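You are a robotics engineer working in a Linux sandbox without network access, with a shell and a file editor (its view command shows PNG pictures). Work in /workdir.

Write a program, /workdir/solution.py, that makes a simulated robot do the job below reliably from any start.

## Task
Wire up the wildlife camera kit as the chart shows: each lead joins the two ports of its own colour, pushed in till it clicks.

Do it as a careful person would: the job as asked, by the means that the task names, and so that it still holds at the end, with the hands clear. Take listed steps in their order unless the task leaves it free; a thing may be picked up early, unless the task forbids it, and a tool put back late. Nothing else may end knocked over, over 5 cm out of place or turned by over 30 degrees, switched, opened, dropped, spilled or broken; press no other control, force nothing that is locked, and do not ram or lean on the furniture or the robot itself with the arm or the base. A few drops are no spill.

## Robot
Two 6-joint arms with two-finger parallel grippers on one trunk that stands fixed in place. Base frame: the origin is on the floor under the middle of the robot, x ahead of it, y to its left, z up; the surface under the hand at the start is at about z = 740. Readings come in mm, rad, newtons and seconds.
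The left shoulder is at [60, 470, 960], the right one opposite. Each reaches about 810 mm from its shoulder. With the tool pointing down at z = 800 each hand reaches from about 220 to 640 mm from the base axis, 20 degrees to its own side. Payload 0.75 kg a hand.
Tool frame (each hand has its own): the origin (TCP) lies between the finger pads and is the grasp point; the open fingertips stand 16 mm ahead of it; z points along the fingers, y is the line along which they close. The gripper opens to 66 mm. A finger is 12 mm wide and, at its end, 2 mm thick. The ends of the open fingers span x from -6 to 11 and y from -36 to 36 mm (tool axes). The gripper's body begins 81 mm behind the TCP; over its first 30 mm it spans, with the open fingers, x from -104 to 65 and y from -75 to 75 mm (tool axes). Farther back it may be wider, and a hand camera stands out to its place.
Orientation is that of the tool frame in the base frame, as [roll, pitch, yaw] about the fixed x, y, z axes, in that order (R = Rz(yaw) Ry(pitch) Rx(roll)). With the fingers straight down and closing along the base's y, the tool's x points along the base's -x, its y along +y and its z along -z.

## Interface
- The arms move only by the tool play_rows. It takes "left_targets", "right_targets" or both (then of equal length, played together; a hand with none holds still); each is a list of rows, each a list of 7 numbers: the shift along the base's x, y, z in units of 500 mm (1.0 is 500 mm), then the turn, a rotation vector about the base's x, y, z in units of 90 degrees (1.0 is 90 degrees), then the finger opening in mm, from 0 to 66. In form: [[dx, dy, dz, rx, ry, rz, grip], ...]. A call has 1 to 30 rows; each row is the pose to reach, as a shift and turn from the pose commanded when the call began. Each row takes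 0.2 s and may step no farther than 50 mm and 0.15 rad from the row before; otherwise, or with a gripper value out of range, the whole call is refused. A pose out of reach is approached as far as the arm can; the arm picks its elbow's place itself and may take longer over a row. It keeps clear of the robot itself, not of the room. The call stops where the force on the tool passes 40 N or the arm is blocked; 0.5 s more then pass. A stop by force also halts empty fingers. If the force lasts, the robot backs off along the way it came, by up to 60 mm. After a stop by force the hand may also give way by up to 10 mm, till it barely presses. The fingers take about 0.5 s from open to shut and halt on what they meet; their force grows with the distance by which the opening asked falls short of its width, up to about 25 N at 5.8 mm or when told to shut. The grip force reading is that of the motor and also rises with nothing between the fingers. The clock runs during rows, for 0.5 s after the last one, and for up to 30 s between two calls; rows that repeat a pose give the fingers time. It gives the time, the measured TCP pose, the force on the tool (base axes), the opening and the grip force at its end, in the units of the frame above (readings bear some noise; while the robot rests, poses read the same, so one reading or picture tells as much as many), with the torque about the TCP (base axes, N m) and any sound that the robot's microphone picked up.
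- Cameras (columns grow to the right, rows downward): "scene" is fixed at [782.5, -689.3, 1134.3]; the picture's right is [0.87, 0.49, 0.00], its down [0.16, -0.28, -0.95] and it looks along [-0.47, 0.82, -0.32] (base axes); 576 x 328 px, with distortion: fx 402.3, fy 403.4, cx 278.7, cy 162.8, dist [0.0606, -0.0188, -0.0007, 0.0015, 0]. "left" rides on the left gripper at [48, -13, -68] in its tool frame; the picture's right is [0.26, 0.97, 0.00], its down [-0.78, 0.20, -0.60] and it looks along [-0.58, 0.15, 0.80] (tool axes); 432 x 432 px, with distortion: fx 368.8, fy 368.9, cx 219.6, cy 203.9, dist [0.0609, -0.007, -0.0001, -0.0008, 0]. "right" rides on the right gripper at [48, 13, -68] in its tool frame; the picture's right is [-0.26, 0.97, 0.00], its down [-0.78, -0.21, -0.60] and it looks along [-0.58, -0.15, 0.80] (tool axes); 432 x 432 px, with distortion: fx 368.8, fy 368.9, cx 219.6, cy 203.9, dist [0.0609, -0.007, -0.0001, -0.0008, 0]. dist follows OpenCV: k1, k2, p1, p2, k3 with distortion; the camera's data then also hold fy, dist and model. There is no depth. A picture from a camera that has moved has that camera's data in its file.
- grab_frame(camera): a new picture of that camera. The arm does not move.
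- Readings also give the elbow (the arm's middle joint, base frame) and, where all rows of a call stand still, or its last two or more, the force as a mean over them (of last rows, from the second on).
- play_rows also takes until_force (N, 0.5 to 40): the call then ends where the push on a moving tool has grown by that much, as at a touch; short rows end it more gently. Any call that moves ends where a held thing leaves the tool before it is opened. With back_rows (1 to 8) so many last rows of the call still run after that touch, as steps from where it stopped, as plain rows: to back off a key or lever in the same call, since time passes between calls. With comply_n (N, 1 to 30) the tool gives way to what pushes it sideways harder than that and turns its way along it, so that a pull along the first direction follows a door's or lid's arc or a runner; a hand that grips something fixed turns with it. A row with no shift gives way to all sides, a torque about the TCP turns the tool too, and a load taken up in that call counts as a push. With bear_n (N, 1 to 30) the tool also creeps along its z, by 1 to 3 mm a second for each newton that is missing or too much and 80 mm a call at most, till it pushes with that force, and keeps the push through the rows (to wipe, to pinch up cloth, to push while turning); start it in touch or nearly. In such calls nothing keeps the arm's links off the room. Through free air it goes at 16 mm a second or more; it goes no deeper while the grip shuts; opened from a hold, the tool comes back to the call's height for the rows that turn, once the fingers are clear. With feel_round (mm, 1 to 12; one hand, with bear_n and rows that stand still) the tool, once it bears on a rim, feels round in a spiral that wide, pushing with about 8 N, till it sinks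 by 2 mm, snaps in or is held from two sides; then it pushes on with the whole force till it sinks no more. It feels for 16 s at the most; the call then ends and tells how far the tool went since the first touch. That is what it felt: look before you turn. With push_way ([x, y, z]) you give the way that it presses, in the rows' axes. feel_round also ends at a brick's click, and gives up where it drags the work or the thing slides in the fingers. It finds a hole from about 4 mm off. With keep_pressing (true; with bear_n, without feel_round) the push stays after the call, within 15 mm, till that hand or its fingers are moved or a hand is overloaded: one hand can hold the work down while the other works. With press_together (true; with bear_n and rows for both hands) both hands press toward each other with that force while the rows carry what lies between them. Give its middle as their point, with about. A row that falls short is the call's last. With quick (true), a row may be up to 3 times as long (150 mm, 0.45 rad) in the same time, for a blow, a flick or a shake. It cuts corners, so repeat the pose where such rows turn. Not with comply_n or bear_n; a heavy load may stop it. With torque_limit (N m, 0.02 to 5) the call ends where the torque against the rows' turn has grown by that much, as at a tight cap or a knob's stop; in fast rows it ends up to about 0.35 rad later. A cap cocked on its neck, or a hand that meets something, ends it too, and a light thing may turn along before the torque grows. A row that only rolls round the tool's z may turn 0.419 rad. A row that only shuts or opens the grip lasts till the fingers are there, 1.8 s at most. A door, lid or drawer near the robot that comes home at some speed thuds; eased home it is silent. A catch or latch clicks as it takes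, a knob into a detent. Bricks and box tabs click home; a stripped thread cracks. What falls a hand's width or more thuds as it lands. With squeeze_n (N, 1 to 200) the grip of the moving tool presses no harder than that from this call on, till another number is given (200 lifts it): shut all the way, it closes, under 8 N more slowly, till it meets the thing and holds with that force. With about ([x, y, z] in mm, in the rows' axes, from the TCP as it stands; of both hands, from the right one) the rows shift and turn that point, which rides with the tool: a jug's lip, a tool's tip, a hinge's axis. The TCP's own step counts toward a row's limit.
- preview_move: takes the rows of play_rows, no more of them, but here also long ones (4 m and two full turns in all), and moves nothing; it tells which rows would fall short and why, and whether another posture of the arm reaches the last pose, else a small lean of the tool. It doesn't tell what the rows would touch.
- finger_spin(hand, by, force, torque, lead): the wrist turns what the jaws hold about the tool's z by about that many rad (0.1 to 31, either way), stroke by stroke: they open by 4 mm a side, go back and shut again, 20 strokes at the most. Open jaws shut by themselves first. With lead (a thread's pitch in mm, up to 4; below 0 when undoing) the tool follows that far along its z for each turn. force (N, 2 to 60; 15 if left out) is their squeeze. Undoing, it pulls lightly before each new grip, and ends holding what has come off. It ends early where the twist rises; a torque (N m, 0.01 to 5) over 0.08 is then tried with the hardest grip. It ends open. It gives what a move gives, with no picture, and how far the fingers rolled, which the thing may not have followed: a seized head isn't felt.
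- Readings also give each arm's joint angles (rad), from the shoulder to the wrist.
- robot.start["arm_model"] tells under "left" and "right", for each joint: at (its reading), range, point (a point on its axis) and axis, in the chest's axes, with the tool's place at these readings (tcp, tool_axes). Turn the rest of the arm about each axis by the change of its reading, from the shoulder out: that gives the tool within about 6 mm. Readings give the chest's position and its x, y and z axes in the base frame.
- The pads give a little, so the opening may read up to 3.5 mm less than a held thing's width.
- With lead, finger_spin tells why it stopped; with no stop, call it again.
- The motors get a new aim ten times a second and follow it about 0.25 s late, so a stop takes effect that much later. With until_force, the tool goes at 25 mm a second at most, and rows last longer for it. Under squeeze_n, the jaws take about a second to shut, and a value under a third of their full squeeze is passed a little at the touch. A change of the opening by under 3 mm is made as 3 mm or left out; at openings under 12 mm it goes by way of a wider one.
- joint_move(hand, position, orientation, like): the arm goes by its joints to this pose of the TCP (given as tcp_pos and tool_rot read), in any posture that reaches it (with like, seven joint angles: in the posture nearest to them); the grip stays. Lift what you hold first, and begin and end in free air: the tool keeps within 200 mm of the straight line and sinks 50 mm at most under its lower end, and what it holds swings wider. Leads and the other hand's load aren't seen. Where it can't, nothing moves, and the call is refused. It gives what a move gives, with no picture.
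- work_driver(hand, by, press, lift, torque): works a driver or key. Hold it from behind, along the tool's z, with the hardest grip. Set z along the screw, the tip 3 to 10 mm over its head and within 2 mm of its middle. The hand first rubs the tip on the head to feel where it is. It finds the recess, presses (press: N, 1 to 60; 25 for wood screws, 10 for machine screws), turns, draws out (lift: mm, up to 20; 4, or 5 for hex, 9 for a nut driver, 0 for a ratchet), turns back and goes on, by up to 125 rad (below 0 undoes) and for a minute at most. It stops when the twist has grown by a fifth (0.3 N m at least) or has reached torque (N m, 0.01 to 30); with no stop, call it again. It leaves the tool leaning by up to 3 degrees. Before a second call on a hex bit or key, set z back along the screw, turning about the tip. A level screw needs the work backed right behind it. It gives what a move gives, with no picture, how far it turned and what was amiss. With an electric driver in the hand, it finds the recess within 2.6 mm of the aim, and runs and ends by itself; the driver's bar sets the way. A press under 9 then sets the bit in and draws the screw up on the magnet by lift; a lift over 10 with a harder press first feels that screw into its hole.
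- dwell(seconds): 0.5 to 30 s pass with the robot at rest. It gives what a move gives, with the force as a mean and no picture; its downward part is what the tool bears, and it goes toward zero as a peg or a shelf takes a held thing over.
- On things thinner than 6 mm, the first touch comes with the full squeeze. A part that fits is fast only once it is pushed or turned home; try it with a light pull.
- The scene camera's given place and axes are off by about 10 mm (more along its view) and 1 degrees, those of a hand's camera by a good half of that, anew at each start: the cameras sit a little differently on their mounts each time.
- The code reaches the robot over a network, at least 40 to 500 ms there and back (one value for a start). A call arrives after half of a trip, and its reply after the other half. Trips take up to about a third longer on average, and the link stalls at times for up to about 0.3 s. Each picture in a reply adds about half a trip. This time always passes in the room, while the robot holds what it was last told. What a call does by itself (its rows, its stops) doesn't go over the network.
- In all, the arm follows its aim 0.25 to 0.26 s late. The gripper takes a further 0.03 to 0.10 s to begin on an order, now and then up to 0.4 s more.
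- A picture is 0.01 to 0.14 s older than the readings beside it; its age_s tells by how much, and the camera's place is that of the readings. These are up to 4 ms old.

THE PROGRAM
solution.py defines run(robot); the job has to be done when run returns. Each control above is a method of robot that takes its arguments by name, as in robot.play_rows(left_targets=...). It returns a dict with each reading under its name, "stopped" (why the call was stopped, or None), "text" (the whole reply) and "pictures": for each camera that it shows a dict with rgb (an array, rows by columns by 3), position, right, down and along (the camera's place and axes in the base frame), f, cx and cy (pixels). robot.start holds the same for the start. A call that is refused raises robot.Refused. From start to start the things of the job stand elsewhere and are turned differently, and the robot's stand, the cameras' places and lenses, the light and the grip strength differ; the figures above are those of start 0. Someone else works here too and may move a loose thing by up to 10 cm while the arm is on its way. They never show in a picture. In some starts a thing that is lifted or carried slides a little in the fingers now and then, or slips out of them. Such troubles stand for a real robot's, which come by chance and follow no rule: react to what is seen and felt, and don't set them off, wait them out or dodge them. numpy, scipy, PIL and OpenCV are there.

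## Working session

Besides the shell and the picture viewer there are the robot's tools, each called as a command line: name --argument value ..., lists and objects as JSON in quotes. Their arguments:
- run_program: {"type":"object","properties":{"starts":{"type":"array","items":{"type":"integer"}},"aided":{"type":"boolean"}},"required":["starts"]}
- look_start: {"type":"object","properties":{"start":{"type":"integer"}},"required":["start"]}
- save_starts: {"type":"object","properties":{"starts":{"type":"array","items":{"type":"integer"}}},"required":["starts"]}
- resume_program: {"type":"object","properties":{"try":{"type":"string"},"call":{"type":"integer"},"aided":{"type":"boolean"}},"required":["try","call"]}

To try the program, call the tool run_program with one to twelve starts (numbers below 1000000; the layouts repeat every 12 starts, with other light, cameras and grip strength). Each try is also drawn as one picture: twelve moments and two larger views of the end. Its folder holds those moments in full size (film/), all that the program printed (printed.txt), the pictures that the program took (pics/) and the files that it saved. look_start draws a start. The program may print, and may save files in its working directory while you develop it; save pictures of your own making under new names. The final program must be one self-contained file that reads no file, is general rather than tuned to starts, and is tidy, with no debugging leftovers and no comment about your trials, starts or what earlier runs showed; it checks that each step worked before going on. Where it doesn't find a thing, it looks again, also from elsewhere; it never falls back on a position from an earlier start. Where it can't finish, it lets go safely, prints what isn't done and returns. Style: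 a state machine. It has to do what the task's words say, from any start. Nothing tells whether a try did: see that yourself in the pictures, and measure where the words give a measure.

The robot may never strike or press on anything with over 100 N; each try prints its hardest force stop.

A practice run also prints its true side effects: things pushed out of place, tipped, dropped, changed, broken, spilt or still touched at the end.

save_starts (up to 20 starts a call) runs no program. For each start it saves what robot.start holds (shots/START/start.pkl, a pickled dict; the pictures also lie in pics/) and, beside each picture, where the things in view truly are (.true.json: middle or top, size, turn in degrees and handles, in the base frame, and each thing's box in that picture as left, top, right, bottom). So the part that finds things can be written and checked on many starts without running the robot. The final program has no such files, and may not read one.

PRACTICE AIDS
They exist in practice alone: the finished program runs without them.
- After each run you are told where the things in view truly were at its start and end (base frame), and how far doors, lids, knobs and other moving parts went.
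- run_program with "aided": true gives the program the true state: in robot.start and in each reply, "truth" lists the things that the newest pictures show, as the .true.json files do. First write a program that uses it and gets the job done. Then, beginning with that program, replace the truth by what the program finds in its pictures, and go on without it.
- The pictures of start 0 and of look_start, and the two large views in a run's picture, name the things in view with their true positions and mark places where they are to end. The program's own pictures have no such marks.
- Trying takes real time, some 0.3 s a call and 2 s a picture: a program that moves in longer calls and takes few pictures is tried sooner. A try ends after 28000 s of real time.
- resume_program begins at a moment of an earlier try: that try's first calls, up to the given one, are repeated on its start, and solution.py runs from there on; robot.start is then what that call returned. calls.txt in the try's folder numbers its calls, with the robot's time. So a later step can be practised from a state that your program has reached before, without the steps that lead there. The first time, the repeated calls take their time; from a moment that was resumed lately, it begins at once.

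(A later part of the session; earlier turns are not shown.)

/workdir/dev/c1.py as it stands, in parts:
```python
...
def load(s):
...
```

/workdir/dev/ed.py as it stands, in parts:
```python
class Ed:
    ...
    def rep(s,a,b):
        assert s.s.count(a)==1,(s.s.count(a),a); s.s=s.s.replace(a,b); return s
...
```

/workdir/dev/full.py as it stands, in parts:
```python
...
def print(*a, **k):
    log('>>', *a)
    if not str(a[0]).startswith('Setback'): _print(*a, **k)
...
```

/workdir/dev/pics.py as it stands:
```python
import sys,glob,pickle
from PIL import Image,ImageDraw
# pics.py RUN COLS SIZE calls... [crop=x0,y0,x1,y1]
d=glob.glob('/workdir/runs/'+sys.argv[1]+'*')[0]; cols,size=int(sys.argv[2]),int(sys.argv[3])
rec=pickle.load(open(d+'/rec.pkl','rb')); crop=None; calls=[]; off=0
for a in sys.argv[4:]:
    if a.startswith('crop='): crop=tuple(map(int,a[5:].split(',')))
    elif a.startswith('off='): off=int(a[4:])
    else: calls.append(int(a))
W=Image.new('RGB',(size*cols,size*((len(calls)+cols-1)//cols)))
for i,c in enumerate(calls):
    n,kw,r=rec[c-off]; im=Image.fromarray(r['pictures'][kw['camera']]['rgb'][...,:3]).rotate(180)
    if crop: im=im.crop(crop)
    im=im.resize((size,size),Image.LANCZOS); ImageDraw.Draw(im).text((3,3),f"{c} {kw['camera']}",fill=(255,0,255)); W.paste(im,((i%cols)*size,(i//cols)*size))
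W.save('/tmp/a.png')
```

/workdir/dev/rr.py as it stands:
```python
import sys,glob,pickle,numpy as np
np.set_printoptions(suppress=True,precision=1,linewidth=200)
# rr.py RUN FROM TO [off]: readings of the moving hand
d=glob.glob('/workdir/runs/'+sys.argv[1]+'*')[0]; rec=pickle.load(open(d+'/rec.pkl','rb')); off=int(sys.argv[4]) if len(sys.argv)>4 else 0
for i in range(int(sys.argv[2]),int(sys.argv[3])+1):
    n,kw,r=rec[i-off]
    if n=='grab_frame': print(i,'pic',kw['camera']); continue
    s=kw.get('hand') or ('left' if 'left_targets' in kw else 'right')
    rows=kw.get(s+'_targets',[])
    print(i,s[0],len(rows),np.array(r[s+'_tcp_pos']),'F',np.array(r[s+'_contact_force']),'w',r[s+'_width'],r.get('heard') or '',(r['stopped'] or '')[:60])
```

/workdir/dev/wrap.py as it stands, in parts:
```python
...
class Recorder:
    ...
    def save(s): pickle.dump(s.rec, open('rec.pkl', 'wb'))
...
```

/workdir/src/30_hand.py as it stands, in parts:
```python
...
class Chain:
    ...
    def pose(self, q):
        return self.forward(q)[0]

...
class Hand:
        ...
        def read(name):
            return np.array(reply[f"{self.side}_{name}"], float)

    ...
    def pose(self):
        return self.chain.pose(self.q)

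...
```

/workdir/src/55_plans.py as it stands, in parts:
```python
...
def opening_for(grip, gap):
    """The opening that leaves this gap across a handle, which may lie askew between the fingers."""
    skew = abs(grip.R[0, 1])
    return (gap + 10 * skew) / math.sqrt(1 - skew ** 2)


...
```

```bash
cd /workdir && python3 dev/rr.py 050_start60 170 180 | cut -c1-200; echo; python3 dev/rr.py 050_start62 212 226 | cut -c1-200; python3 dev/pics.py 050_start60 2 432 168 171 && cp /tmp/a.png /tmp/b.png; python3 dev/pics.py 050_start62 2 432 211 213; python3 -c "
from PIL import Image
a=Image.open('/tmp/a.png');b=Image.open('/tmp/b.png');W=Image.new('RGB',(864,864));W.paste(b,(0,0));W.paste(a,(0,432));W.save('/tmp/a.png')"
```

```text
170 r 2 [408.8  46.8 775.5] F [ 9.6 12.9 -3.5] w 33.8  
171 pic right
172 r 2 [410.9  51.3 765.9] F [ -8.3 -11.6   1.6] w 33.8  
173 r 2 [412.6  53.5 763.7] F [-4.1 -5.6  1.9] w 33.8  
174 r 2 [411.6  52.6 760.5] F [-5.  -7.8  1.8] w 33.8  
175 r 3 [412.4  53.2 760.8] F [3.4 3.2 4.9] w 0.0  
176 r 2 [408.6  47.3 779.9] F [ 9.6 12.7 -4.4] w 0.0  
177 r 2 [408.7  47.1 778.5] F [ 5.4  7.5 -0.6] w 0.0  
178 r 3 [409.1  48.  781.4] F [ 4.8  7.4 -1.1] w 25.0  
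179 r 3 [407.3  39.9 810.8] F [ 8.5 12.3 -2.2] w 25.0  
180 r 29 [351.  -47.6 945.4] F [ 8.3 14.2  1.7] w 66.0  

212 l 2 [403.9  57.7 776.9] F [-0.1 -1.3  2.8] w 17.3  
213 pic left
214 l 2 [407.6  59.9 768.3] F [ 2.1 -2.3  1.6] w 17.3  
215 l 2 [405.4  58.5 760.8] F [-4.8  7.8  2.1] w 17.3  
216 l 2 [405.4  57.5 759.8] F [-4.7  6.3  2.7] w 17.3  
217 l 2 [406.1  56.6 757.8] F [-5.6  7.2  2.4] w 17.3  
218 l 2 [404.1  57.4 755.2] F [ 2.7 -3.7  5.7] w 17.3  
219 l 2 [405.5  56.4 755.1] F [-7.8  7.5  3.8] w 17.3  
220 l 2 [405.7  56.4 755. ] F [-2.1  1.1 12.2] w 17.3  
221 l 2 [405.7  56.3 755. ] F [-7.8  8.3  6.3] w 17.3  
222 l 3 [410.1  60.6 755.2] F [-5.9  8.7  7. ] w 1.0  
223 l 2 [410.   59.5 774.7] F [ 0.5  0.1 -4.8] w 1.0  
224 l 2 [410.5  59.6 775.2] F [-2.6  2.9 -1.4] w 1.0  
225 l 3 [410.5  59.3 775.6] F [ 0.6 -0.6 -0.5] w 25.2  
226 l 3 [410.7  59.6 806.4] F [ 0.4  0.  -4. ] w 25.2  
```

View /tmp/a.png

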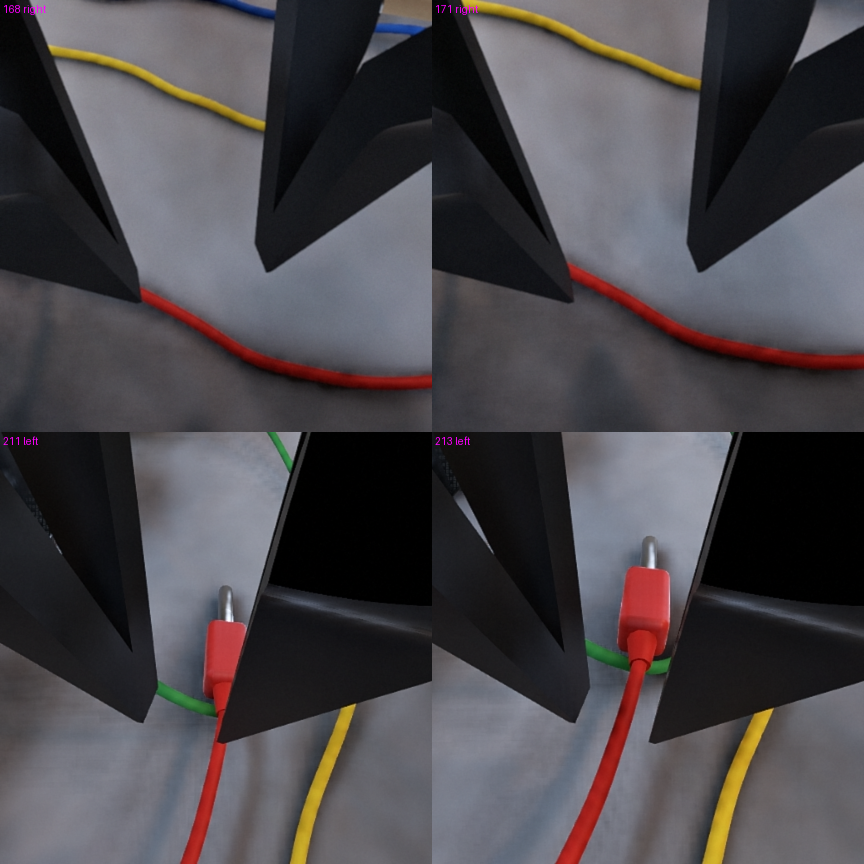

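```bash
cd /workdir && cat > /tmp/pw.py <<'E'
import glob,pickle,re
for log in sorted(glob.glob('/workdir/runs/0[3-5]*/log.txt')):
    L=open(log).read().split('\n')
    ts=[(int(l.split()[0]),l) for l in L if ' touched ' in l]
    if not ts: continue
    try: rec=pickle.load(open(log.replace('log.txt','rec.pkl'),'rb'))
    except Exception as e: continue
    for c,l in ts:
        if c+3>=len(rec): continue
        out=[]
        for k in range(c,c+4):
            n,kw,r=rec[k]
            side='left' if kw.get('left_targets') else 'right'
            out.append(r.get(side+'_width'))
        print(log.split('/')[-2],c,l.split('touched')[1].split('F')[0],out)
E
python3 /tmp/pw.py
```

```text
030_start13 65  [-2.8  2.7 -3.7]  [51.0, 0.0, 0.0, 0.0]
030_start13 93  [-0.2  0.5  0.9]  [23.4, 2.2, 2.2, 2.1]
030_start13 435  [-0.2 -0.8  0.2]  [16.8, 2.2, 2.2, 2.2]
030_start15 215  [-0.6 -0.1  1.2]  [16.8, 1.8, 1.8, 1.8]
030_start15 386  [-0.  -0.   0.9]  [16.1, 1.8, 1.8, 1.8]
030_start22 314  [0.5 0.8 0.4]  [17.0, 1.6, 1.6, 1.6]
034_start36 67  [-0.7  0.2  1.1]  [34.1, 2.1, 2.1, 1.8]
034_start36 179  [-3.1  2.6  0.9]  [51.5, 2.1, 2.1, 2.1]
034_start47 68  [-1.3  1.9  0.1]  [51.5, 2.2, 2.1, 2.1]
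045_start55 174  [-0.1  0.3 -0.2]  [16.8, 2.4, 2.4, 2.4]
045_start56 66  [-0.3  0.5  0.4]  [34.2, 2.2, 2.2, 2.2]
045_start58 181  [-0.8  0.8  1. ]  [17.5, 2.3, 2.3, 2.3]
045_start58 322  [-0.7  0.7  0. ]  [17.5, 2.3, 2.3, 2.3]
045_start59 71  [-0.4  1.5 -0.3]  [51.2, 2.0, 2.0, 1.6]
046_start48 64  [-0.8  1.7  1. ]  [34.2, 2.3, 2.3, 2.1]
046_start48 168  [-0.2  1.8 -1.1]  [51.7, 2.3, 2.3, 2.3]
046_start49 64  [-1.2  2.3  0.1]  [51.0, 2.9, 2.9, 2.9]
046_start49 299  [ 0.  -1.5  0.9]  [17.4, 2.6, 2.6, 2.6]
046_start51 273  [-0.2  1.8 -1.1]  [50.3, 2.4, 2.4, 2.4]
046_start51 496  [ 1.4 -3.  -7.4]  [17.0, 0.0, 0.0, 0.0]
046_start51 638  [-0.6  0.3  0.8]  [17.3, 2.4, 2.4, 2.4]
046_start51 796  [ 0.2 -1.8 -0.6]  [17.7, 3.1, 3.1, 3.1]
046_start51 900  [-0.4 -0.4  0.5]  [16.3, 2.0, 2.0, 2.0]
046_start58 327  [-0.3  0.3  0.5]  [16.7, 1.9, 1.9, 1.9]
050_start60 68  [-0.6  1.6  0.7]  [33.7, 2.2, 2.2, 2.0]
050_start60 174  [ 1.   0.6 -3.9]  [33.8, 0.0, 0.0, 0.0]
050_start60 258  [0.9 0.4 0.3]  [17.2, 2.2, 2.0, 2.0]
050_start61 287  [ 1.2 -1.8  0.7]  [15.8, 2.2, 2.2, 2.2]
050_start62 153  [ 0.9 -0.6  1. ]  [23.1, 2.0, 2.0, 2.0]
050_start62 221  [-1.4 -1.3  1.5]  [17.3, 1.0, 1.0, 1.0]
050_start62 291  [-1.  -0.7  0.3]  [23.5, 1.7, 1.7, 1.7]
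050_start63 294  [ 0.6 -2.3  0.5]  [17.2, 2.1, 2.0, 2.0]
050_start67 155  [-0.8  0.8  0.8]  [51.4, 1.8, 1.8, 1.8]
050_start70 339  [-1.1  1.   0.6]  [16.8, 2.2, 2.2, 2.2]
```

```bash
cd /workdir && cat > /tmp/cc.py <<'E'
import pickle,glob,sys
for run in sorted(glob.glob('/workdir/runs/'+sys.argv[1]+'*')):
    r=pickle.load(open(run+'/rec.pkl','rb'))
    for name in ('yellow lead','green lead'):
        for x in r[::-1]:
            t=[o for o in (x[2].get('truth') or []) if o['name']==name]
            if t:
                c=t[0]['corners']
                if min(p[0] for p in c)<235: print(run[-11:],name,[tuple(int(v) for v in p) for p in c])
                break
E
python3 /tmp/cc.py 050; grep "plan \|>>\|!!" runs/050_start63/log.txt | cut -c1-200
```

```text
050_start60 yellow lead [(288, 68, 761), (369, 114, 776), (206, 276, 776), (183, 216, 763)]
050_start61 yellow lead [(290, 68, 755), (370, 114, 776), (206, 277, 776), (188, 216, 762)]
050_start62 yellow lead [(282, 143, 755), (369, 184, 777), (206, 348, 776), (182, 303, 767)]
050_start63 green lead [(180, -188, 753), (203, -281, 776), (370, -114, 776), (306, -79, 757)]
050_start67 yellow lead [(290, 68, 754), (369, 114, 776), (206, 277, 776), (188, 215, 761)]
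050_start70 yellow lead [(304, 62, 762), (370, 114, 776), (207, 277, 776), (183, 218, 760)]
   plan shift yellow left [593.1 178.2 749.1]h52 t0 r-10 s-0 a-2 -> [622.8 329.2 747.5] h60 cost 2.6 | plugs ['[ 349.9 -151.4  748.6]h-128', '[593.1 178.2 749.1]h52']
   plan take_up yellow left [456.7 -33.2 749.5]h-115 t20 r16 s-0 a-8 -> [499.9 -39.7 776.1]  cost 5.4 | plugs ['[456.7 -33.2 749.5]h-115', '[628.2 338.5 748.3]h69']
  !![120 play_rows] heard: snap
   plan take_up yellow left [598.2 311.4 748.5]h40 t30 r0 s-0 a-8 -> [661.4 125.4 776.2]  cost 0.0 | plugs ['[598.2 311.4 748.5]h40']
  !![165 play_rows] heard: snap
   plan shift green right [ 239.7 -225.1  748.1]h-135 t-15 r-0 s180 a-2 -> [ 259.7 -196.9  747.5] h-106 cost 12.6 | plugs ['[ 239.7 -225.1  748.1]h-135', '[534.8  59.3 748.9]h46']
   plan take_up green right [ 260.2 -200.5  747.3]h-109 t20 r-8 s-0 a-8 -> [ 238.6 -307.4  776.2]  cost 10.8 | plugs ['[546.   68.1 749.2]h49', '[ 260.2 -200.5  747.3]h-109']
  !![224 play_rows] heard: snap
   plan take_up green left [413.9   5.6 747.9]h39 t30 r-8 s-0 a-8 -> [ 403.6 -138.5  775.8]  cost 4.3 | plugs ['[413.9   5.6 747.9]h39']
  !![270 play_rows] heard: snap
   plan tow red left [406.9  12.  742.5]h43 t0 r0 s-0 a1 -> [509.5  97.3 742.5] h40 cost 1.8 | plugs ['[ 222.7 -147.   747.9]h-138', '[453.9  59.2 747.7]h45']
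   plan take_up red left [341.4 -78.8 747.8]h-123 t30 r0 s-0 a-8 -> [467.8 -72.7 776. ]  cost 6.3 | plugs ['[341.4 -78.8 747.8]h-123', '[514.1 163.3 749.3]h88']
  !![346 play_rows] heard: snap
   plan take_up red left [501.5 204.9 748.2]h77 t20 r0 s-0 a-8 -> [574.1  35.9 776. ]  cost 0.0 | plugs ['[501.5 204.9 748.2]h77']
  !![384 play_rows] heard: snap
   plan take_up blue left [201.3 -68.9 748.2]h-136 t39 r-8 s-0 a-8 -> [ 325.7 -217.8  775.9]  cost 2.4 | plugs ['[201.3 -68.9 748.2]h-136', '[426.6 143.  748.8]h44']
  !![424 play_rows] heard: snap
   plan take_up blue left [350.9  65.6 748.5]h56 t30 r0 s-0 a-8 -> [ 435.7 -105.4  775.9]  cost 0.0 | plugs ['[350.9  65.6 748.5]h56']
  !![461 play_rows] heard: snap
>> calls 487 sim 981 real 1383 s cpu 154
```

View /workdir/runs/050_start63/film.png

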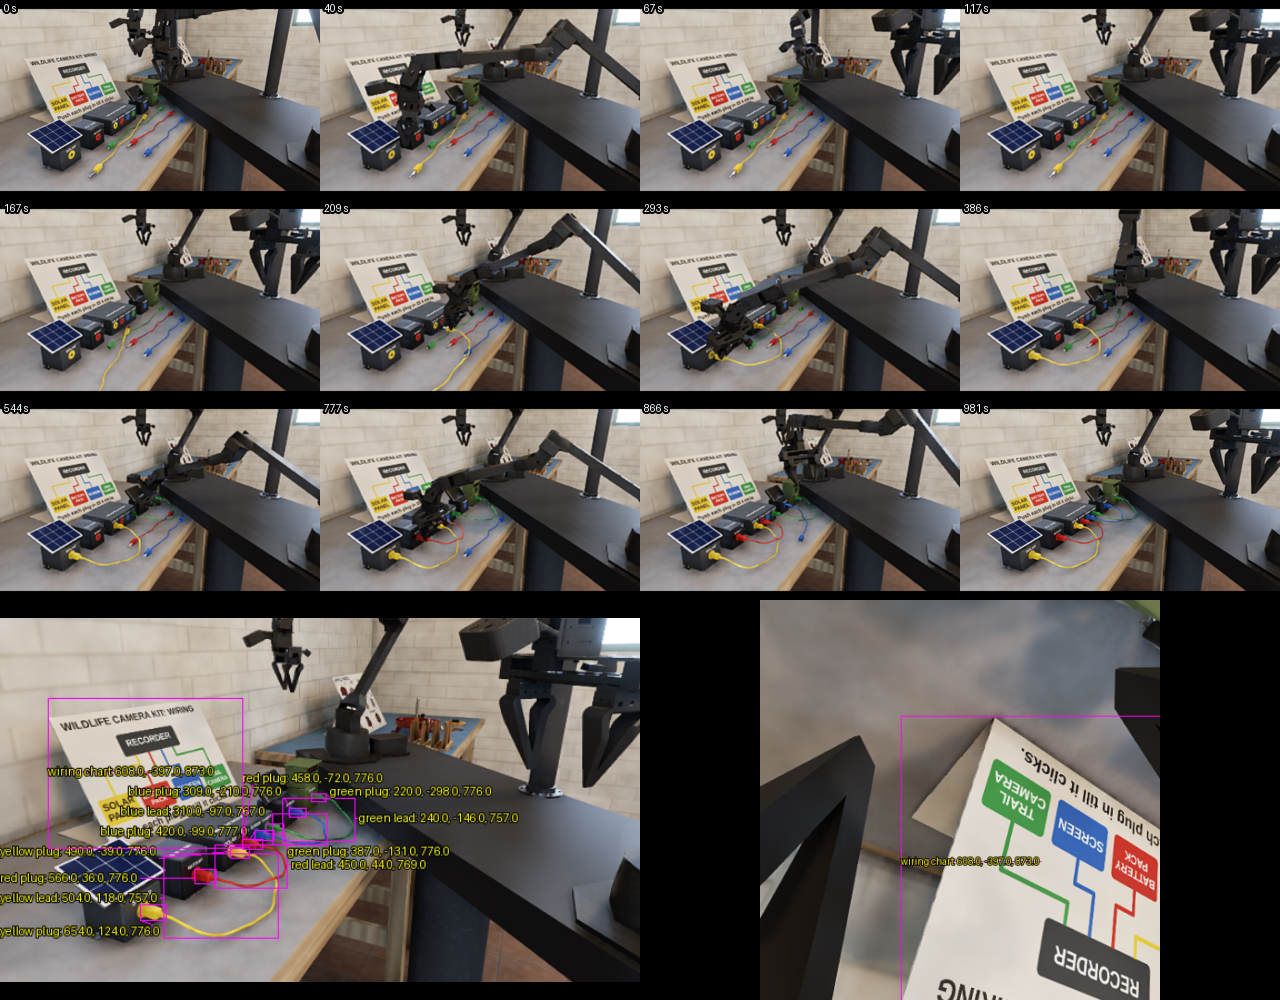

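```bash
cd /workdir && python3 - <<'E'
import sys; sys.path.insert(0,'dev')
from ed import Ed
with Ed('60') as e:
    e.rep("if not 1.2 < hand.width < opening_for(grip, 5):","if not 0.5 < hand.width < opening_for(grip, 5):")
    e.rep("            if hand.pose.p[2] - tool.p[2] - height > 2:\n","            if height < 3 and hand.pose.p[2] - tool.p[2] - height > 2:\n")
E
cat src/10_geometry.py src/30_hand.py
```

```text
"""Wires up the wildlife camera kit: each lead is plugged into the two ports of its own colour.

Lengths are in mm and angles in rad. A plug's frame has its origin in the middle of the body and
x along the pin; a port's frame has its origin in the hole's mouth, x into the hole and z up.
"""
import contextlib
import copy
import functools
import itertools
import math
from collections import Counter, namedtuple

import cv2
import numpy as np
from scipy.spatial.transform import Rotation

SIDES = ("left", "right")
COLOURS = ("yellow", "red", "blue", "green")

# The kit.
TABLE_Z = 740.0
PORT_Z = TABLE_Z + 36.0
RING_RADIUS = 13.0
BODY = np.array([15.0, 7.5, 7.5])  # half sizes of a plug's body
BODY_ROUNDING = 3.0
LYING_Z = TABLE_Z + BODY[2]
CABLE_Z = TABLE_Z + 2.5
PIN = {"yellow": 30.0, "red": 30.0, "blue": 14.0, "green": 14.0}
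SPAN = {"yellow": 410.0, "red": 310.0, "blue": 310.0, "green": 410.0}  # from body to body

UP = np.array([0.0, 0.0, 1.0])
NO_POINTS = np.zeros((0, 3))


# ---------------------------------------------------------------------------------- geometry

def unit(vector):
    return vector / np.linalg.norm(vector, axis=-1, keepdims=True)


def wrap(angle):
    return (angle + math.pi) % math.tau - math.pi


def turn(vector):
    """The rotation matrix of a rotation vector."""
    return cv2.Rodrigues(np.array(vector, float))[0]


def turn_of(matrix):
    """The rotation vector of a rotation matrix."""
    return cv2.Rodrigues(np.array(matrix, float))[0].ravel()


def level(yaw):
    return turn([0.0, 0.0, yaw])


def squared_up(matrix):
    u, _, vt = np.linalg.svd(np.array(matrix, float))
    return u @ vt


def tool_axes(heading, tilt):
    """Fingers down and closing across the heading, with their tips leaning toward it by tilt."""
    return level(heading) @ turn([0.0, math.pi - tilt, 0.0])


def heading_of(axes):
    """The heading of a frame, taken from its y axis so that a tilt does not matter."""
    return math.atan2(-axes[0, 1], axes[1, 1])


def direction(heading):
    return np.array([math.cos(heading), math.sin(heading), 0.0])


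def pointing(spot, toward):
    """The level frame at a spot whose x axis points toward another."""
    return Pose(spot, level(math.atan2(toward[1] - spot[1], toward[0] - spot[0])))


def righted(frame, share):
    """A frame without its roll, and with only that share of its pitch."""
    x, y, z = frame.R[:, 0]
    return Pose(frame.p, level(math.atan2(y, x)) @ turn([0.0, -share * math.asin(z), 0.0]))


def distance(a, b):
    return np.linalg.norm(np.subtract(a, b), axis=-1)


def grid(*axes):
    return np.array(list(itertools.product(*axes)), float)


class Pose:
    """A rigid frame. Calling it carries points from the frame into its parent."""

    def __init__(self, p=(0, 0, 0), R=np.eye(3)):
        self.p, self.R = np.array(p, float), R

    def __call__(self, points):
        return self.p + np.asarray(points, float) @ self.R.T

    def __matmul__(self, other):
        return Pose(self(other.p), self.R @ other.R)

    def inverse(self):
        return Pose(-self.p @ self.R, self.R.T)

    def local(self, points):
        return (np.asarray(points, float) - self.p) @ self.R

    def moved(self, shift, rotation=(0, 0, 0)):
        """Shifted and turned about its origin, in the parent's axes."""
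        return Pose(self.p + shift, turn(rotation) @ self.R)

    def stepped(self, shift, rotation=(0, 0, 0)):
        """Shifted and turned in its own axes."""
        return self @ Pose(shift, turn(rotation))

    def at_height(self, z):
        return Pose([self.p[0], self.p[1], z], self.R)

    def way_to(self, other):
        """The shift and the rotation vector that lead to the other frame, in the parent's axes."""
        return np.r_[other.p - self.p, turn_of(other.R @ self.R.T)]

    @property
    def heading(self):
        return heading_of(self.R)


# -------------------------------------------------------------------------------------- arms

JOINTS = [0, 1, 3, 4, 5, 6]  # the readings hold a seventh, fixed joint
JOINT_STIFFNESS = np.array([72.0, 240.0, 227.0, 78.0, 100.0, 20.0])  # N m per rad
MOST_LAG = 0.125  # of the first joint behind its command; with more the arm counts as blocked
SIDE_PUSH = 0.35  # the share of a push that may go sideways to relieve that joint
HAND_LENGTH = 200.0  # from the wrist to the TCP


class Setback(Exception):
    """A step did not work out."""


class NoWay(Setback):
    """A hand cannot get to a pose; it has not moved."""


class Chain:
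    """The kinematics of one arm."""

    def __init__(self, start, side):
        model, chest = start["arm_model"][side], np.round(start["chest position"])
        self.rest = np.array(model["at"])[JOINTS]
        self.points = np.array(model["point"])[JOINTS] + chest
        self.axes = unit(np.array(model["axis"])[JOINTS])
        self.tool = Pose(model["tcp"] + chest, squared_up(np.transpose(model["tool_axes"])))
        self.shoulder = self.points[1]
        self.mirror = -np.sign(self.axes[0, 2])  # the arms' joints turn opposite ways
        self.ranges = np.array(model["range"])[JOINTS]
        self.low, self.high = self.limits(np.zeros(6))
        stretched = self.pose(np.where(np.arange(6) == 2, self.low, self.rest))
        self.reach = distance(stretched([0, 0, -HAND_LENGTH]), self.shoulder)

    def limits(self, offsets):
        """The least and the most angles, given by how much the true ones exceed the readings."""
        low = self.ranges[:, 0] + np.maximum(offsets, 0) + 0.03
        low[[2, 4]] = 0.42, 0.26  # short of the straight elbow and the straight wrist
        return low, self.ranges[:, 1] + np.minimum(offsets, 0) - 0.03

    def forward(self, q):
        """The tool's pose, and a point and the direction of each joint's axis."""
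        p, R, points, axes = np.zeros(3), np.eye(3), [], []
        for point, axis, angle in zip(self.points, self.axes, q - self.rest):
            points.append(p + R @ point)
            axes.append(R @ axis)
            R = R @ turn(axis * angle)
            p = points[-1] - R @ point
        return Pose(p, R) @ self.tool, np.array(points), np.array(axes)

    def pose(self, q):
        return self.forward(q)[0]

    def jacobian(self, q, point):
        _, points, axes = self.forward(q)
        return np.vstack([np.cross(axes, point - points).T, axes.T])

    def solve(self, pose, q):
        """The joint angles near q that come closest to a pose, and by how much they miss it."""
        weights = np.repeat([1.0, HAND_LENGTH], 3)
        for _ in range(20):
            now = self.pose(q)
            error = now.way_to(pose) * weights
            if np.linalg.norm(error) < 0.02:
                break
            slope = self.jacobian(q, now.p) * weights[:, None]
            step = np.linalg.solve(slope.T @ slope + 4 * np.eye(6), slope.T @ error)
            q = q + step * min(1.0, 0.5 / np.abs(step).max())
        return q, np.linalg.norm(error)

    def inverse(self, pose, q=None):
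        """The joint angles for a pose, near q or in the usual posture; None if there are none."""
        wrist = pose([0, 0, -HAND_LENGTH]) - self.shoulder
        if np.linalg.norm(wrist) > self.reach + 3:
            return None
        if q is None:
            bearing = math.atan2(wrist[1], wrist[0])
            first, last = self.mirror * np.array([-bearing, wrap(pose.heading - bearing)])
            q, miss = self.solve(pose, np.array([first, 0.5, 1.3, 0.0, 1.2, last]))
            q = wrap(q)
        else:
            q, miss = self.solve(pose, q)
        return q if miss < 0.1 and (q > self.low).all() and (q < self.high).all() else None

    def heading(self, q):
        """The tool's heading, unwound: the last joint does not turn all the way round."""
        rough = self.mirror * (q[5] - q[0] + q[3])
        return rough + wrap(self.pose(q).heading - rough)

    def leeway(self, q):
        """Roughly how far a pose with these joint angles may be off and still be reached."""
        if q is None:
            return -math.inf
        slack = np.r_[np.delete(q - self.low, 2), self.high - q].min()
        return min(self.reach - distance(self.pose(q)([0, 0, -HAND_LENGTH]), self.shoulder), 200 * slack) - 2

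    def within_reach(self, pose):
        """The pose, drawn in toward the shoulder as far as it takes to reach it."""
        inward = unit((self.shoulder - pose.p) * [1, 1, 0])
        drawn = (pose.moved(length * inward) for length in range(0, 160, 10))
        return next((near for near in drawn if self.leeway(self.inverse(near)) > 0), pose)

    def route(self, q, goal, stride=25.0):
        """Joint angles from q to a pose, on the straight way if the arm can follow it."""
        origin, end = self.pose(q), self.inverse(goal)
        if end is None:
            return None
        swing = self.heading(end) - self.heading(q)
        lean = turn_of(level(-swing) @ goal.R @ origin.R.T)
        length = max(distance(goal.p, origin.p), 280 * math.hypot(swing, np.linalg.norm(lean)),
                     180 * np.abs(end - q).max(), 1)
        shares = np.linspace(0, 1, math.ceil(length / stride) + 1)[1:]
        route = [q]
        for t in shares:
            between = Pose(origin.p + t * (goal.p - origin.p), level(t * swing) @ turn(t * lean) @ origin.R)
            route.append(self.inverse(between, route[-1]))
            if route[-1] is None or np.abs(route[-1] - route[-2]).max() > 0.3:
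                return [q + share * (end - q) for share in shares]
        return route[1:]

    def lead(self, q, sense):
        """By how much a command must lead each joint against weight and friction."""
        tool, points, axes = self.forward(q)
        masses = ((0.91, points[2]), (0.45, points[4]), (0.85, tool([-8, 0, -95])))
        load = sum(np.cross(at - points[1], -9.81e-3 * mass * UP) @ axes[1] for mass, at in masses)
        sag = np.array([0, -5 - 1.7 * load, -8.5, 0, 0, 0])
        friction = np.array([2.5, 3.5 + 1.4 * abs(load), 7, 2, 2.5, 2.5])
        return (sag + friction * sense) / 1000

    def strain(self, q, point, force):
        """By how much a command must lead each of the soft joints to push at a point."""
        return self.jacobian(q, point)[:3].T @ force / (1000 * JOINT_STIFFNESS)

    def most_push(self, point, way):
        """The hardest level push that the first joint allows at a point."""
        arm = (point - self.points[0]) * [1, 1, 0]
        lever = abs(np.cross(arm, way)[2]) - SIDE_PUSH * abs(arm @ way)
        return 1000 * JOINT_STIFFNESS[0] * MOST_LAG / max(lever, 1)


class Hand:
    """One arm with its gripper and camera. Its poses are calibrated ones, not the readings."""

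    def __init__(self, robot, side):
        self.robot, self.side = robot, side
        self.chain = Chain(robot.start, side)
        self.opening = 66.0
        self.offsets = np.zeros(6)  # true minus read joint angles
        self.mount_error = np.zeros(6)
        self.bloom = 0.25
        self.clicked = False
        self.take(robot.start)
        self.aim = self.read_pose  # the pose last commanded
        self.read_mount = self.read_pose.inverse() @ View(robot.start["pictures"][side]).pose
        self.sense = np.zeros(6)  # the way in which each joint moved last
        self.trim = np.zeros(6)  # the lead that the joints need beyond the model's
        self.in_step = False  # whether the commanded pose is known exactly

    def listen(self, reply):
        self.clicked |= any(sound in str(reply.get("heard")) for sound in ("snap", "click"))

    def take(self, reply):
        def read(name):
            return np.array(reply[f"{self.side}_{name}"], float)

        self.read_pose = Pose(read("tcp_pos"), Rotation.from_euler("xyz", read("tool_rot")).as_matrix())
        self.read_q = self.chain.solve(self.read_pose, read("joint angles")[JOINTS])[0]
        self.force, self.width = read("contact_force"), float(read("width"))
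        self.listen(reply)

    @property
    def q(self):
        return self.read_q + self.offsets

    @property
    def pose(self):
        return self.chain.pose(self.q)

    @property
    def mount(self):
        return self.read_mount.moved(self.mount_error[:3], self.mount_error[3:])

    def correct(self, step):
        """Adds to the errors of the joints, of the camera's mount and of its colour edges."""
        self.offsets, self.mount_error = self.offsets + step[:6], self.mount_error + step[6:12]
        self.bloom += step[12]
        self.chain.low, self.chain.high = self.chain.limits(self.offsets)

    def place(self, view):
        """Gives a view of this hand's camera its calibrated pose."""
        view.tool = self.chain.pose(view.read_q + self.offsets)
        view.pose, view.bloom = view.tool @ self.mount, self.bloom

    def look(self):
        reply = self.robot.grab_frame(camera=self.side)
        self.listen(reply)
        view = View(reply["pictures"][self.side])
        view.hand, view.read_q = self, self.read_q
        self.place(view)
        return view

    def send(self, commands):
        """Commands joint angles, as rows of tool poses; tells why the arm stopped, if it did."""
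        aims = [self.aim]
        for command in commands:
            way = aims[-1].way_to(self.chain.pose(command - self.offsets))
            count = math.ceil(max(1, np.linalg.norm(way[:3]) / 48, np.linalg.norm(way[3:]) / 0.14))
            aims += [aims[-1].moved(t * way[:3], t * way[3:]) for t in np.arange(1, count + 1) / count]
        aims = aims[1:] + aims[-1:]
        return next(filter(None, (self.play(aims[k:k + 30]) for k in range(0, len(aims), 30))), None)

    def play(self, aims):
        rows = [[*(self.aim.way_to(aim) / np.repeat([500, math.pi / 2], 3)).tolist(), float(self.opening)]
                for aim in aims]
        return self.note_move(self.robot.play_rows(**{f"{self.side}_targets": rows}), aims[-1])

    def note_move(self, reply, aim):
        self.take(reply)
        self.aim = aim
        stopped = reply["stopped"] or ("a row fell short" if "out of reach" in reply["text"] else None)
        if stopped:
            # The robot then holds the pose that it has got to, against the weight of the arm.
            self.aim = self.chain.pose(self.read_q + 0.8 * self.chain.lead(self.q, 0))
            self.in_step = False
        return stopped

    def follow(self, route, free=True):
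        """Moves along joint angles; in free air it learns by how much each joint trails."""
        last, commands = self.q, []
        self.trim *= math.exp(-np.abs(route[-1] - last).max() / 0.3)
        for q in route:
            self.sense = np.where(np.abs(q - last) > 0.0012, np.sign(q - last), self.sense)
            commands.append(q + self.chain.lead(q, self.sense) + self.trim)
            last = q
        stopped = self.send(commands)
        if stopped:
            raise Setback(f"the {self.side} hand was stopped: {stopped}")
        if free:
            self.trim = np.clip(self.trim + 0.55 * np.clip(last - self.q, -0.015, 0.015), -0.03, 0.03)

    def go(self, goal, free=True):
        route = self.chain.route(self.q, goal)
        if route is None:
            raise NoWay(f"the {self.side} hand cannot reach its goal")
        self.follow(route, free)

    def settle(self, goal, tolerance):
        """Goes to a pose in free air, and again while it comes to rest off it."""
        for _ in range(4):
            self.go(goal)
            if distance(self.pose.p, goal.p) < tolerance:
                break

    def press(self, goal, point, force):
        """Leans toward a pose close by while pushing at a point; tells why it stopped, if it did."""
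        now, q = self.q, self.chain.solve(goal, self.q)[0]
        self.sense = np.clip((q - now) / 0.002, -1, 1)
        ahead, aside = (self.chain.strain(q, point, push) for push in (force, np.cross(UP, force)))
        lag = q - now + self.chain.lead(q, self.sense) + self.trim + ahead
        if abs(lag[0]) > MOST_LAG:
            # Pushing sideways adds friction, which pays only as far as it relieves the first joint.
            share = SIDE_PUSH * min(1.0, abs(aside[0] / ahead[0]))
            lag -= aside * np.clip((lag[0] - math.copysign(MOST_LAG, lag[0])) / aside[0], -share, share)
            lag[0] = np.clip(lag[0], -MOST_LAG, MOST_LAG)
        return self.send([now + lag])

    def relax(self):
        self.press(self.pose, self.pose.p, np.zeros(3))

    def grip(self, opening):
        self.opening = opening
        self.play([self.aim] * 3)

    def swing_to(self, goal):
        """Goes to a pose in free air by its joints, which also makes the commanded pose known."""
        q = self.chain.inverse(goal) - self.offsets
        aim = self.chain.pose(q)
        reply = self.robot.joint_move(hand=self.side, position=aim.p.tolist(),
                                      orientation=Rotation.from_matrix(aim.R).as_euler("xyz").tolist(),
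                                      like=np.insert(q, 2, 0.0).tolist())
        self.in_step = True
        self.trim = np.zeros(6)
        self.note_move(reply, aim)
```

```bash
cd /workdir && cat src/40_site.py src/50_room.py
```

```text
# ------------------------------------------------------------------- ports and calibration

VIEW_SLACK = np.repeat([2.0, 0.005], 3)  # what the calibration leaves open in a single view
HAND_SIGMAS = np.r_[0.015, 0.015, 0.02, 0.035, 0.035, 0.035, [7.0] * 3, [0.009] * 3, 0.2]


class Port:
    def __init__(self, colour, p):
        self.colour, self.p = colour, p
        self.sightings = 0
        self.plug = None  # the pose of the plug that is in it, in the port's frame
        self.clicked = False
        self.bottomed = False  # whether that plug has ever been all the way in


class Site:
    """The row of ports. It is estimated together with the errors of both arms and cameras."""

    def __init__(self, hands, origin, yaw):
        self.hands, self.origin, self.yaw = hands, origin, yaw
        self.ports, self.views, self.fingers = [], [], []

    @classmethod
    def from_rings(cls, hands, rings):
        """The row that most of the ring middles lie along, or None if too few agree."""
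        rings, best = np.array(rings).reshape(-1, 3), []
        for a, b in itertools.combinations(rings, 2):
            if distance(a, b) > 200:
                near = rings[np.abs((rings - a) @ unit(np.cross(b - a, UP))) < 25]
                best = max(best, near, key=len)
        if len(best) < 4:
            return None
        origin = best.mean(0)
        normal = np.linalg.svd(best[:, :2] - origin[:2])[2][1]
        normal *= np.sign(normal @ origin[:2])
        return cls(hands, origin, math.atan2(normal[1], normal[0]))

    @property
    def frame(self):
        """On the table under the ports: x into the devices, y along the row."""
        return Pose(self.origin, level(self.yaw)).at_height(TABLE_Z)

    @property
    def row(self):
        return [port for colour in COLOURS for port in self.ports_of(colour)]

    @property
    def complete(self):
        """Whether every colour has one port in the recorder and one in a device of its own."""
        return all(sorted(map(self.in_recorder, self.ports_of(colour))) == [False, True]
                   for colour in COLOURS)

    def in_recorder(self, port):
        return any(0 < distance(port.p, other.p) < 70 for other in self.row)

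    def pose_of(self, port):
        return Pose(port.p, level(self.yaw))

    def ports_of(self, colour):
        """The two best seen ports of a colour, the left one first."""
        own = sorted((p for p in self.ports if p.colour == colour), key=lambda p: -p.sightings)
        return sorted(own[:2], key=lambda port: -self.frame.local(port.p)[1])

    def add_view(self, view):
        """Notes the rings that a view shows."""
        view.rings, view.slack = [], np.zeros(6)
        for colour in COLOURS:
            for middle in find_rings(view, colour):
                if abs(self.frame.local(middle)[0]) > 45:
                    continue
                fit = fit_outline(view, view.strength(colour), ring_outline,
                                  Pose(middle, level(self.yaw)), [30, 30, 30, 0.001, 0.1, 0.15])
                if not fit or fit.share < 0.9 or fit.rms > 0.3 or abs(fit.pose.p[2] - PORT_Z) > 35:
                    continue
                port = next((p for p in self.ports
                             if p.colour == colour and distance(p.p, middle) < 70), None)
                if port is None:
                    port = Port(colour, middle)
                    self.ports.append(port)
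                port.sightings += 1
                view.rings.append((port, fit.edges))
        if view.rings:
            self.views.append(view)

    def add_fingers(self, views):
        """Finds the open fingers in views of one hand, which ties its camera to its fingertips."""
        hand, view = views[0].hand, copy.copy(views[0])
        light = np.percentile([v.rgb.max(2) for v in views], 80, axis=0).astype(np.float32)
        dark = np.maximum(cv2.blur(cv2.dilate(light, np.ones((25, 25))), (9, 9)) - light, 0)
        view.pose, view.bloom, outline = hand.read_mount, 0.0, finger_outline(hand.width)
        _, guess = best_shift(view, -np.log(light + 10), outline, Pose(), grid(*[range(-20, 21, 2)] * 3), 5)
        fit = fit_outline(view, dark, outline, guess, [8, 8, 8, 0.009, 0.009, 0.009], (12, 8, 5, 3, 3))
        if fit and len(fit.edges.points) >= 18:
            self.fingers.append((view, fit.edges))
            hand.mount_error[:3] = -fit.pose.p
            return True
        return False

    def adjust(self, rounds=6):
        """Bundle adjustment over all views so far."""
        count = 28 + 3 * len(self.ports)
        for _ in range(rounds):
            matrix, vector, slacks = np.zeros((count, count)), np.zeros(count), []
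            for slope, error in self.prior_terms(count):
                matrix += slope.T @ slope
                vector += slope.T @ error
            for view in self.views:
                slope, own, error = self.view_terms(view, count)
                inverse = np.linalg.inv(own.T @ own + np.diag(VIEW_SLACK ** -2))
                link, pull = own.T @ slope, own.T @ error + view.slack / VIEW_SLACK ** 2
                matrix += slope.T @ slope - link.T @ inverse @ link
                vector += slope.T @ error - link.T @ inverse @ pull
                slacks.append((view, inverse @ link, inverse @ pull))
            step = -np.linalg.solve(matrix, vector)
            for view, link, pull in slacks:
                view.slack = view.slack - pull - link @ step
            for hand, part in zip(self.hands, step[:26].reshape(2, 13)):
                hand.correct(part)
            self.origin = self.origin + step[27] * self.frame.R[:, 0]
            self.yaw += step[26]
            for port, part in zip(self.ports, step[28:].reshape(-1, 3)):
                port.p = port.p + part
        self.merge_twins()

    def merge_twins(self):
        """A port that was first seen far off its place may have been noted twice."""
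        for port, twin in itertools.combinations(list(self.ports), 2):
            alike = port.colour == twin.colour and distance(port.p, twin.p) < 35
            if alike and {port, twin} <= set(self.ports):
                port.sightings += twin.sightings
                self.ports.remove(twin)
                for view in self.views:
                    view.rings = [(port if seen is twin else seen, edges) for seen, edges in view.rings]

    def prior_terms(self, count):
        """Weighted slopes and errors of what is known without the rings."""
        columns, frame = np.eye(count), self.frame
        for k, hand in enumerate(self.hands):
            values = np.r_[hand.offsets, hand.mount_error, hand.bloom - 0.25]
            yield columns[13 * k:13 * k + 13] / HAND_SIGMAS[:, None], values / HAND_SIGMAS
        for view, edges in self.fingers:
            view.pose, first = view.hand.mount, 13 * self.hands.index(view.hand) + 6
            error, gradient = view.misfit(edges.points, edges)
            slope = -np.hstack([gradient, np.cross(edges.points - view.pose.p, gradient)])
            yield slope @ columns[first:first + 6] / 0.7, error / 0.7
        yield columns[26:28] * [[1], [0.01]], np.zeros(2)
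        for k, port in enumerate(self.ports):
            own, (depth, side, _) = columns[28 + 3 * k:31 + 3 * k], frame.local(port.p)
            inward, along, up = frame.R.T @ own
            slope = [inward + side * columns[26] - columns[27], up, 0.01 * along]
            weight = 2.0 / (1 + depth ** 2 / 100 + (port.p[2] - PORT_Z) ** 2 / 100)
            yield weight * np.array(slope), weight * np.array([depth, port.p[2] - PORT_Z, 0])

    def view_terms(self, view, count):
        """Weighted slopes (by the shared and by the view's own unknowns) and errors of one view."""
        hand, first = view.hand, 13 * self.hands.index(view.hand)
        hand.place(view)
        view.pose = view.pose.moved(view.slack[:3], view.slack[3:])
        by_hand = np.hstack([hand.chain.jacobian(view.read_q + hand.offsets, view.pose.p),
                             np.kron(np.eye(2), view.tool.R)])
        terms = []
        for port, edges in view.rings:
            points = self.pose_of(port)(edges.points)
            error, gradient = view.misfit(points, edges)
            own = -np.hstack([gradient, np.cross(points - view.pose.p, gradient)])
            slope, column = np.zeros((len(error), count)), 28 + 3 * self.ports.index(port)
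            slope[:, first:first + 13] = np.column_stack([own @ by_hand, np.ones_like(error)])
            slope[:, 26] = np.cross(points - port.p, gradient)[:, 2]
            slope[:, column:column + 3] = gradient
            weight = 1 / math.sqrt(0.4 ** 2 + np.mean(error ** 2))
            terms.append((weight * slope, weight * own, weight * error))
        return [np.concatenate(part) for part in zip(*terms)]


# --------------------------------------------------------------------------------- clearance

PLATE_X, PLATE_Z = 175.5, 836.0  # front edge and top of the plate that carries the arms
CARRY_Z = TABLE_Z + 75.0  # a TCP this high is clear of the leads, also of those plugged in

# The slabs of each device, about its port: from depth, height to depth, height; width, thickness.
DEVICES = {"yellow": [(0, 32, 60, 32, 76, 64), (1, 72, 72, 110, 112, 5)],
           "red": [(0, 36.5, 85, 36.5, 66, 73)],
           "blue": [(0, 31, 60, 31, 76, 62), (22, 62, 62, 111, 100, 10)],
           "green": [(0, 60, 60, 60, 76, 120), (-10, 121, 70, 121, 86, 6)]}
RECORDER_SLAB = (0, 33, 120, 33, 54, 66)
UNKNOWN_ROW_SLAB = (-20, 65, 140, 65, 2000, 130)
CHART_SLAB = (130, 135, 500, 135, 2000, 270)

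# A lead that is plugged in at one end lets the hand that holds it get no farther from there.
Tether = namedtuple("Tether", "anchor length")


def loft(*sections):
    """Points on the skin between cross sections (z, least x, most x, least y, most y)."""
    def spaced(first, last):
        return np.linspace(first, last, math.ceil(np.abs(np.subtract(last, first)).max() / 10) + 1)

    parts = []
    for first, last in zip(sections, sections[1:]):
        for z, x0, x1, y0, y1 in spaced(first, last):
            parts += [grid(spaced(x0, x1), (y0, y1), [z]), grid((x0, x1), spaced(y0, y1), [z])]
    return np.concatenate(parts)


@functools.lru_cache(maxsize=None)
def hand_points(side, opening):
    """Points on the fingers, their rail, the cameras and the wrist, in the tool frame."""
    finger = loft((16, -1.3, 8.6, 0, 2), (-40, -22, 21, 0, 25), (-52, -28, 25, 0, 27), (-76, -22, 19, 0, 27))
    finger += [0, max(opening, 2 * BODY[1]) / 2, 0]
    camera = (-22, -4) if side == "left" else (4, 22)
    return np.concatenate([finger, finger * [1, -1, 1],
                           loft((-77, -27, 17, -75, 75), (-102, -27, 17, -75, 75)),
                           loft((-66, 43, 60, *camera), (-86, 43, 60, *camera)),
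                           loft((-88, -42, -27, -20, 20), (-95, -104, -27, -22, 22),
                                (-140, -104, -35, -22, 22)),
                           loft((-102, -35, 35, -35, 35), (-HAND_LENGTH, -35, 35, -35, 35))[::3]])


def plate_gap(points):
    beyond = np.column_stack([points[:, 0] - PLATE_X, points[:, 2] - PLATE_Z])
    return np.min(np.linalg.norm(np.maximum(beyond, 0), axis=1) + np.minimum(beyond.max(1), 0))


class Room:
    """What a hand must keep clear of, and the ways around it."""

    def __init__(self, site, busy_port=None, tether=None):
        self.site, self.tether, self.boxes = site, tether, []
        self.add_slab(site.frame, *CHART_SLAB)
        if not site.complete:
            self.add_slab(site.frame, *UNKNOWN_ROW_SLAB)
        for port in site.row:
            for slab in [RECORDER_SLAB] if site.in_recorder(port) else DEVICES[port.colour]:
                self.add_slab(site.pose_of(port).at_height(TABLE_Z), *slab)
            if port.plug and port is not busy_port:
                self.boxes.append((site.pose_of(port) @ port.plug.stepped([-5, 0, 0]), BODY + [5, 0, 0]))

    def add_slab(self, frame, x0, z0, x1, z1, width, thickness):
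        pose = frame.stepped([(x0 + x1) / 2, 0, (z0 + z1) / 2], [0, -math.atan2(z1 - z0, x1 - x0), 0])
        self.boxes.append((pose, np.array([math.hypot(x1 - x0, z1 - z0), width, thickness]) / 2))

    def gap(self, points):
        """The least distance of points from the devices, the chart and the plate."""
        least, middle = plate_gap(points), points.mean(0)
        radius = distance(points, middle).max()
        for pose, half in self.boxes:
            if np.linalg.norm(np.maximum(np.abs(pose.local(middle)) - half, 0)) - radius < min(least, 40):
                beyond = np.abs(pose.local(points)) - half
                gaps = np.linalg.norm(np.maximum(beyond, 0), axis=1) + np.minimum(beyond.max(1), 0)
                least = min(least, gaps.min())
        return least

    def margin(self, hand, q, opening, load=NO_POINTS):
        """How much room a hand has, with points of its load, at these joint angles."""
        own, tool = hand_points(hand.side, round(opening)), hand.chain.pose(q)
        points = tool(np.concatenate([own, load]))
        # The robot refuses poses that by its own readings would touch the plate.
        as_read = plate_gap(hand.chain.pose(q - hand.offsets)(own)) + 2
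        slack = self.tether.length - distance(tool.p, self.tether.anchor) + 10 if self.tether else math.inf
        return min(self.gap(points), as_read, points[:, 2].min() - TABLE_Z + 15, slack)

    def margin_at(self, hand, tool, opening, load=NO_POINTS):
        """The same for a pose; nothing if the arm does not reach it."""
        q = hand.chain.inverse(tool)
        return -math.inf if q is None else self.margin(hand, q, opening, load)

    def leeway(self, hand, tool, opening, load=NO_POINTS):
        """How far a pose may be off before the hand touches something or no longer reaches it."""
        q = hand.chain.inverse(tool)
        reach = hand.chain.leeway(q)
        return reach if reach < 0 else min(2 * reach, self.margin(hand, q, opening, load))

    def near_plate(self, port):
        """Whether a cable that runs straight out of a port may come to lean on the plate."""
        return self.site.pose_of(port)([-140, 0, 0])[0] < PLATE_X + 5

    def clearing(self, pose):
        """The pose, moved level to the open part of the table."""
        inward = self.site.frame.R[:, 0]
        for _ in range(8):
            pose = pose.moved(-max(0, self.site.frame.local(pose.p)[0] + 100) * inward)
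            pose = pose.moved([max(0, PLATE_X + 110 - pose.p[0]), 0, 0])
        return pose

    def ways(self, now, goal):
        """Lists of poses that lead to a goal, the plainest first."""
        if min(now.p[2], goal.p[2]) > CARRY_Z - 5 or distance(now.p[:2], goal.p[:2]) < 30:
            yield [goal]
        for height in CARRY_Z + np.array([0, 45, 95, 150]):
            up, over = (pose.at_height(max(height, pose.p[2])) for pose in (now, goal))
            yield [up, over, goal]
            yield [up, self.clearing(up), self.clearing(over), over, goal]
            yield [self.clearing(up), self.clearing(over), goal]

    def route(self, hand, goal, load=NO_POINTS):
        """Joint angles along the first way to a goal that is clear, or else the clearest."""
        best_lack, best = math.inf, None
        for *vias, _ in self.ways(hand.pose, goal):
            route = [hand.q]
            for pose in [*map(hand.chain.within_reach, vias), goal]:
                leg = hand.chain.route(route[-1], pose, 25 if len(load) else 36)
                if leg is None:
                    break
                route += leg + leg[-1:] if np.abs(leg[-1] - route[-1]).max() > 0.004 else []
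            else:
                lack = self.lack(hand, np.array(route), load)
                if lack < best_lack:
                    best_lack, best = lack, route
                if lack <= 0:
                    break
        if best_lack > 10:
            raise NoWay(f"the {hand.side} hand finds no clear way")
        return best

    def lack(self, hand, route, load):
        """By how much a route is too tight; near its ends it may be as tight as they are."""
        steps = np.concatenate([np.linspace(a, b, 2, endpoint=False) for a, b in zip(route, route[1:])]
                               + [route[-1:]])
        opening = max(hand.opening, hand.width)
        margins = np.array([self.margin(hand, q, opening, load) for q in steps])
        places = np.array([hand.chain.pose(q).p for q in steps])
        wanted = np.minimum(*(margins[end] - 1.5 + 0.12 * distance(places, places[end]) for end in (0, -1)))
        return np.max(np.minimum(wanted, 18) - margins)

    def viewpoint(self, hand, aim, length, postures):
        """The first pose, out of (heading, tilt) pairs, from which a hand can look at a point."""
        for heading, tilt in postures:
            camera = Pose(R=tool_axes(heading, tilt)) @ hand.mount
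            tool = Pose(aim - camera([0, 0, length]), tool_axes(heading, tilt))
            sight = np.linspace(aim, tool(hand.mount.p), 20)
            if plate_gap(sight) > 20 and self.leeway(hand, tool, 66) > 25:
                return tool
        return None
```

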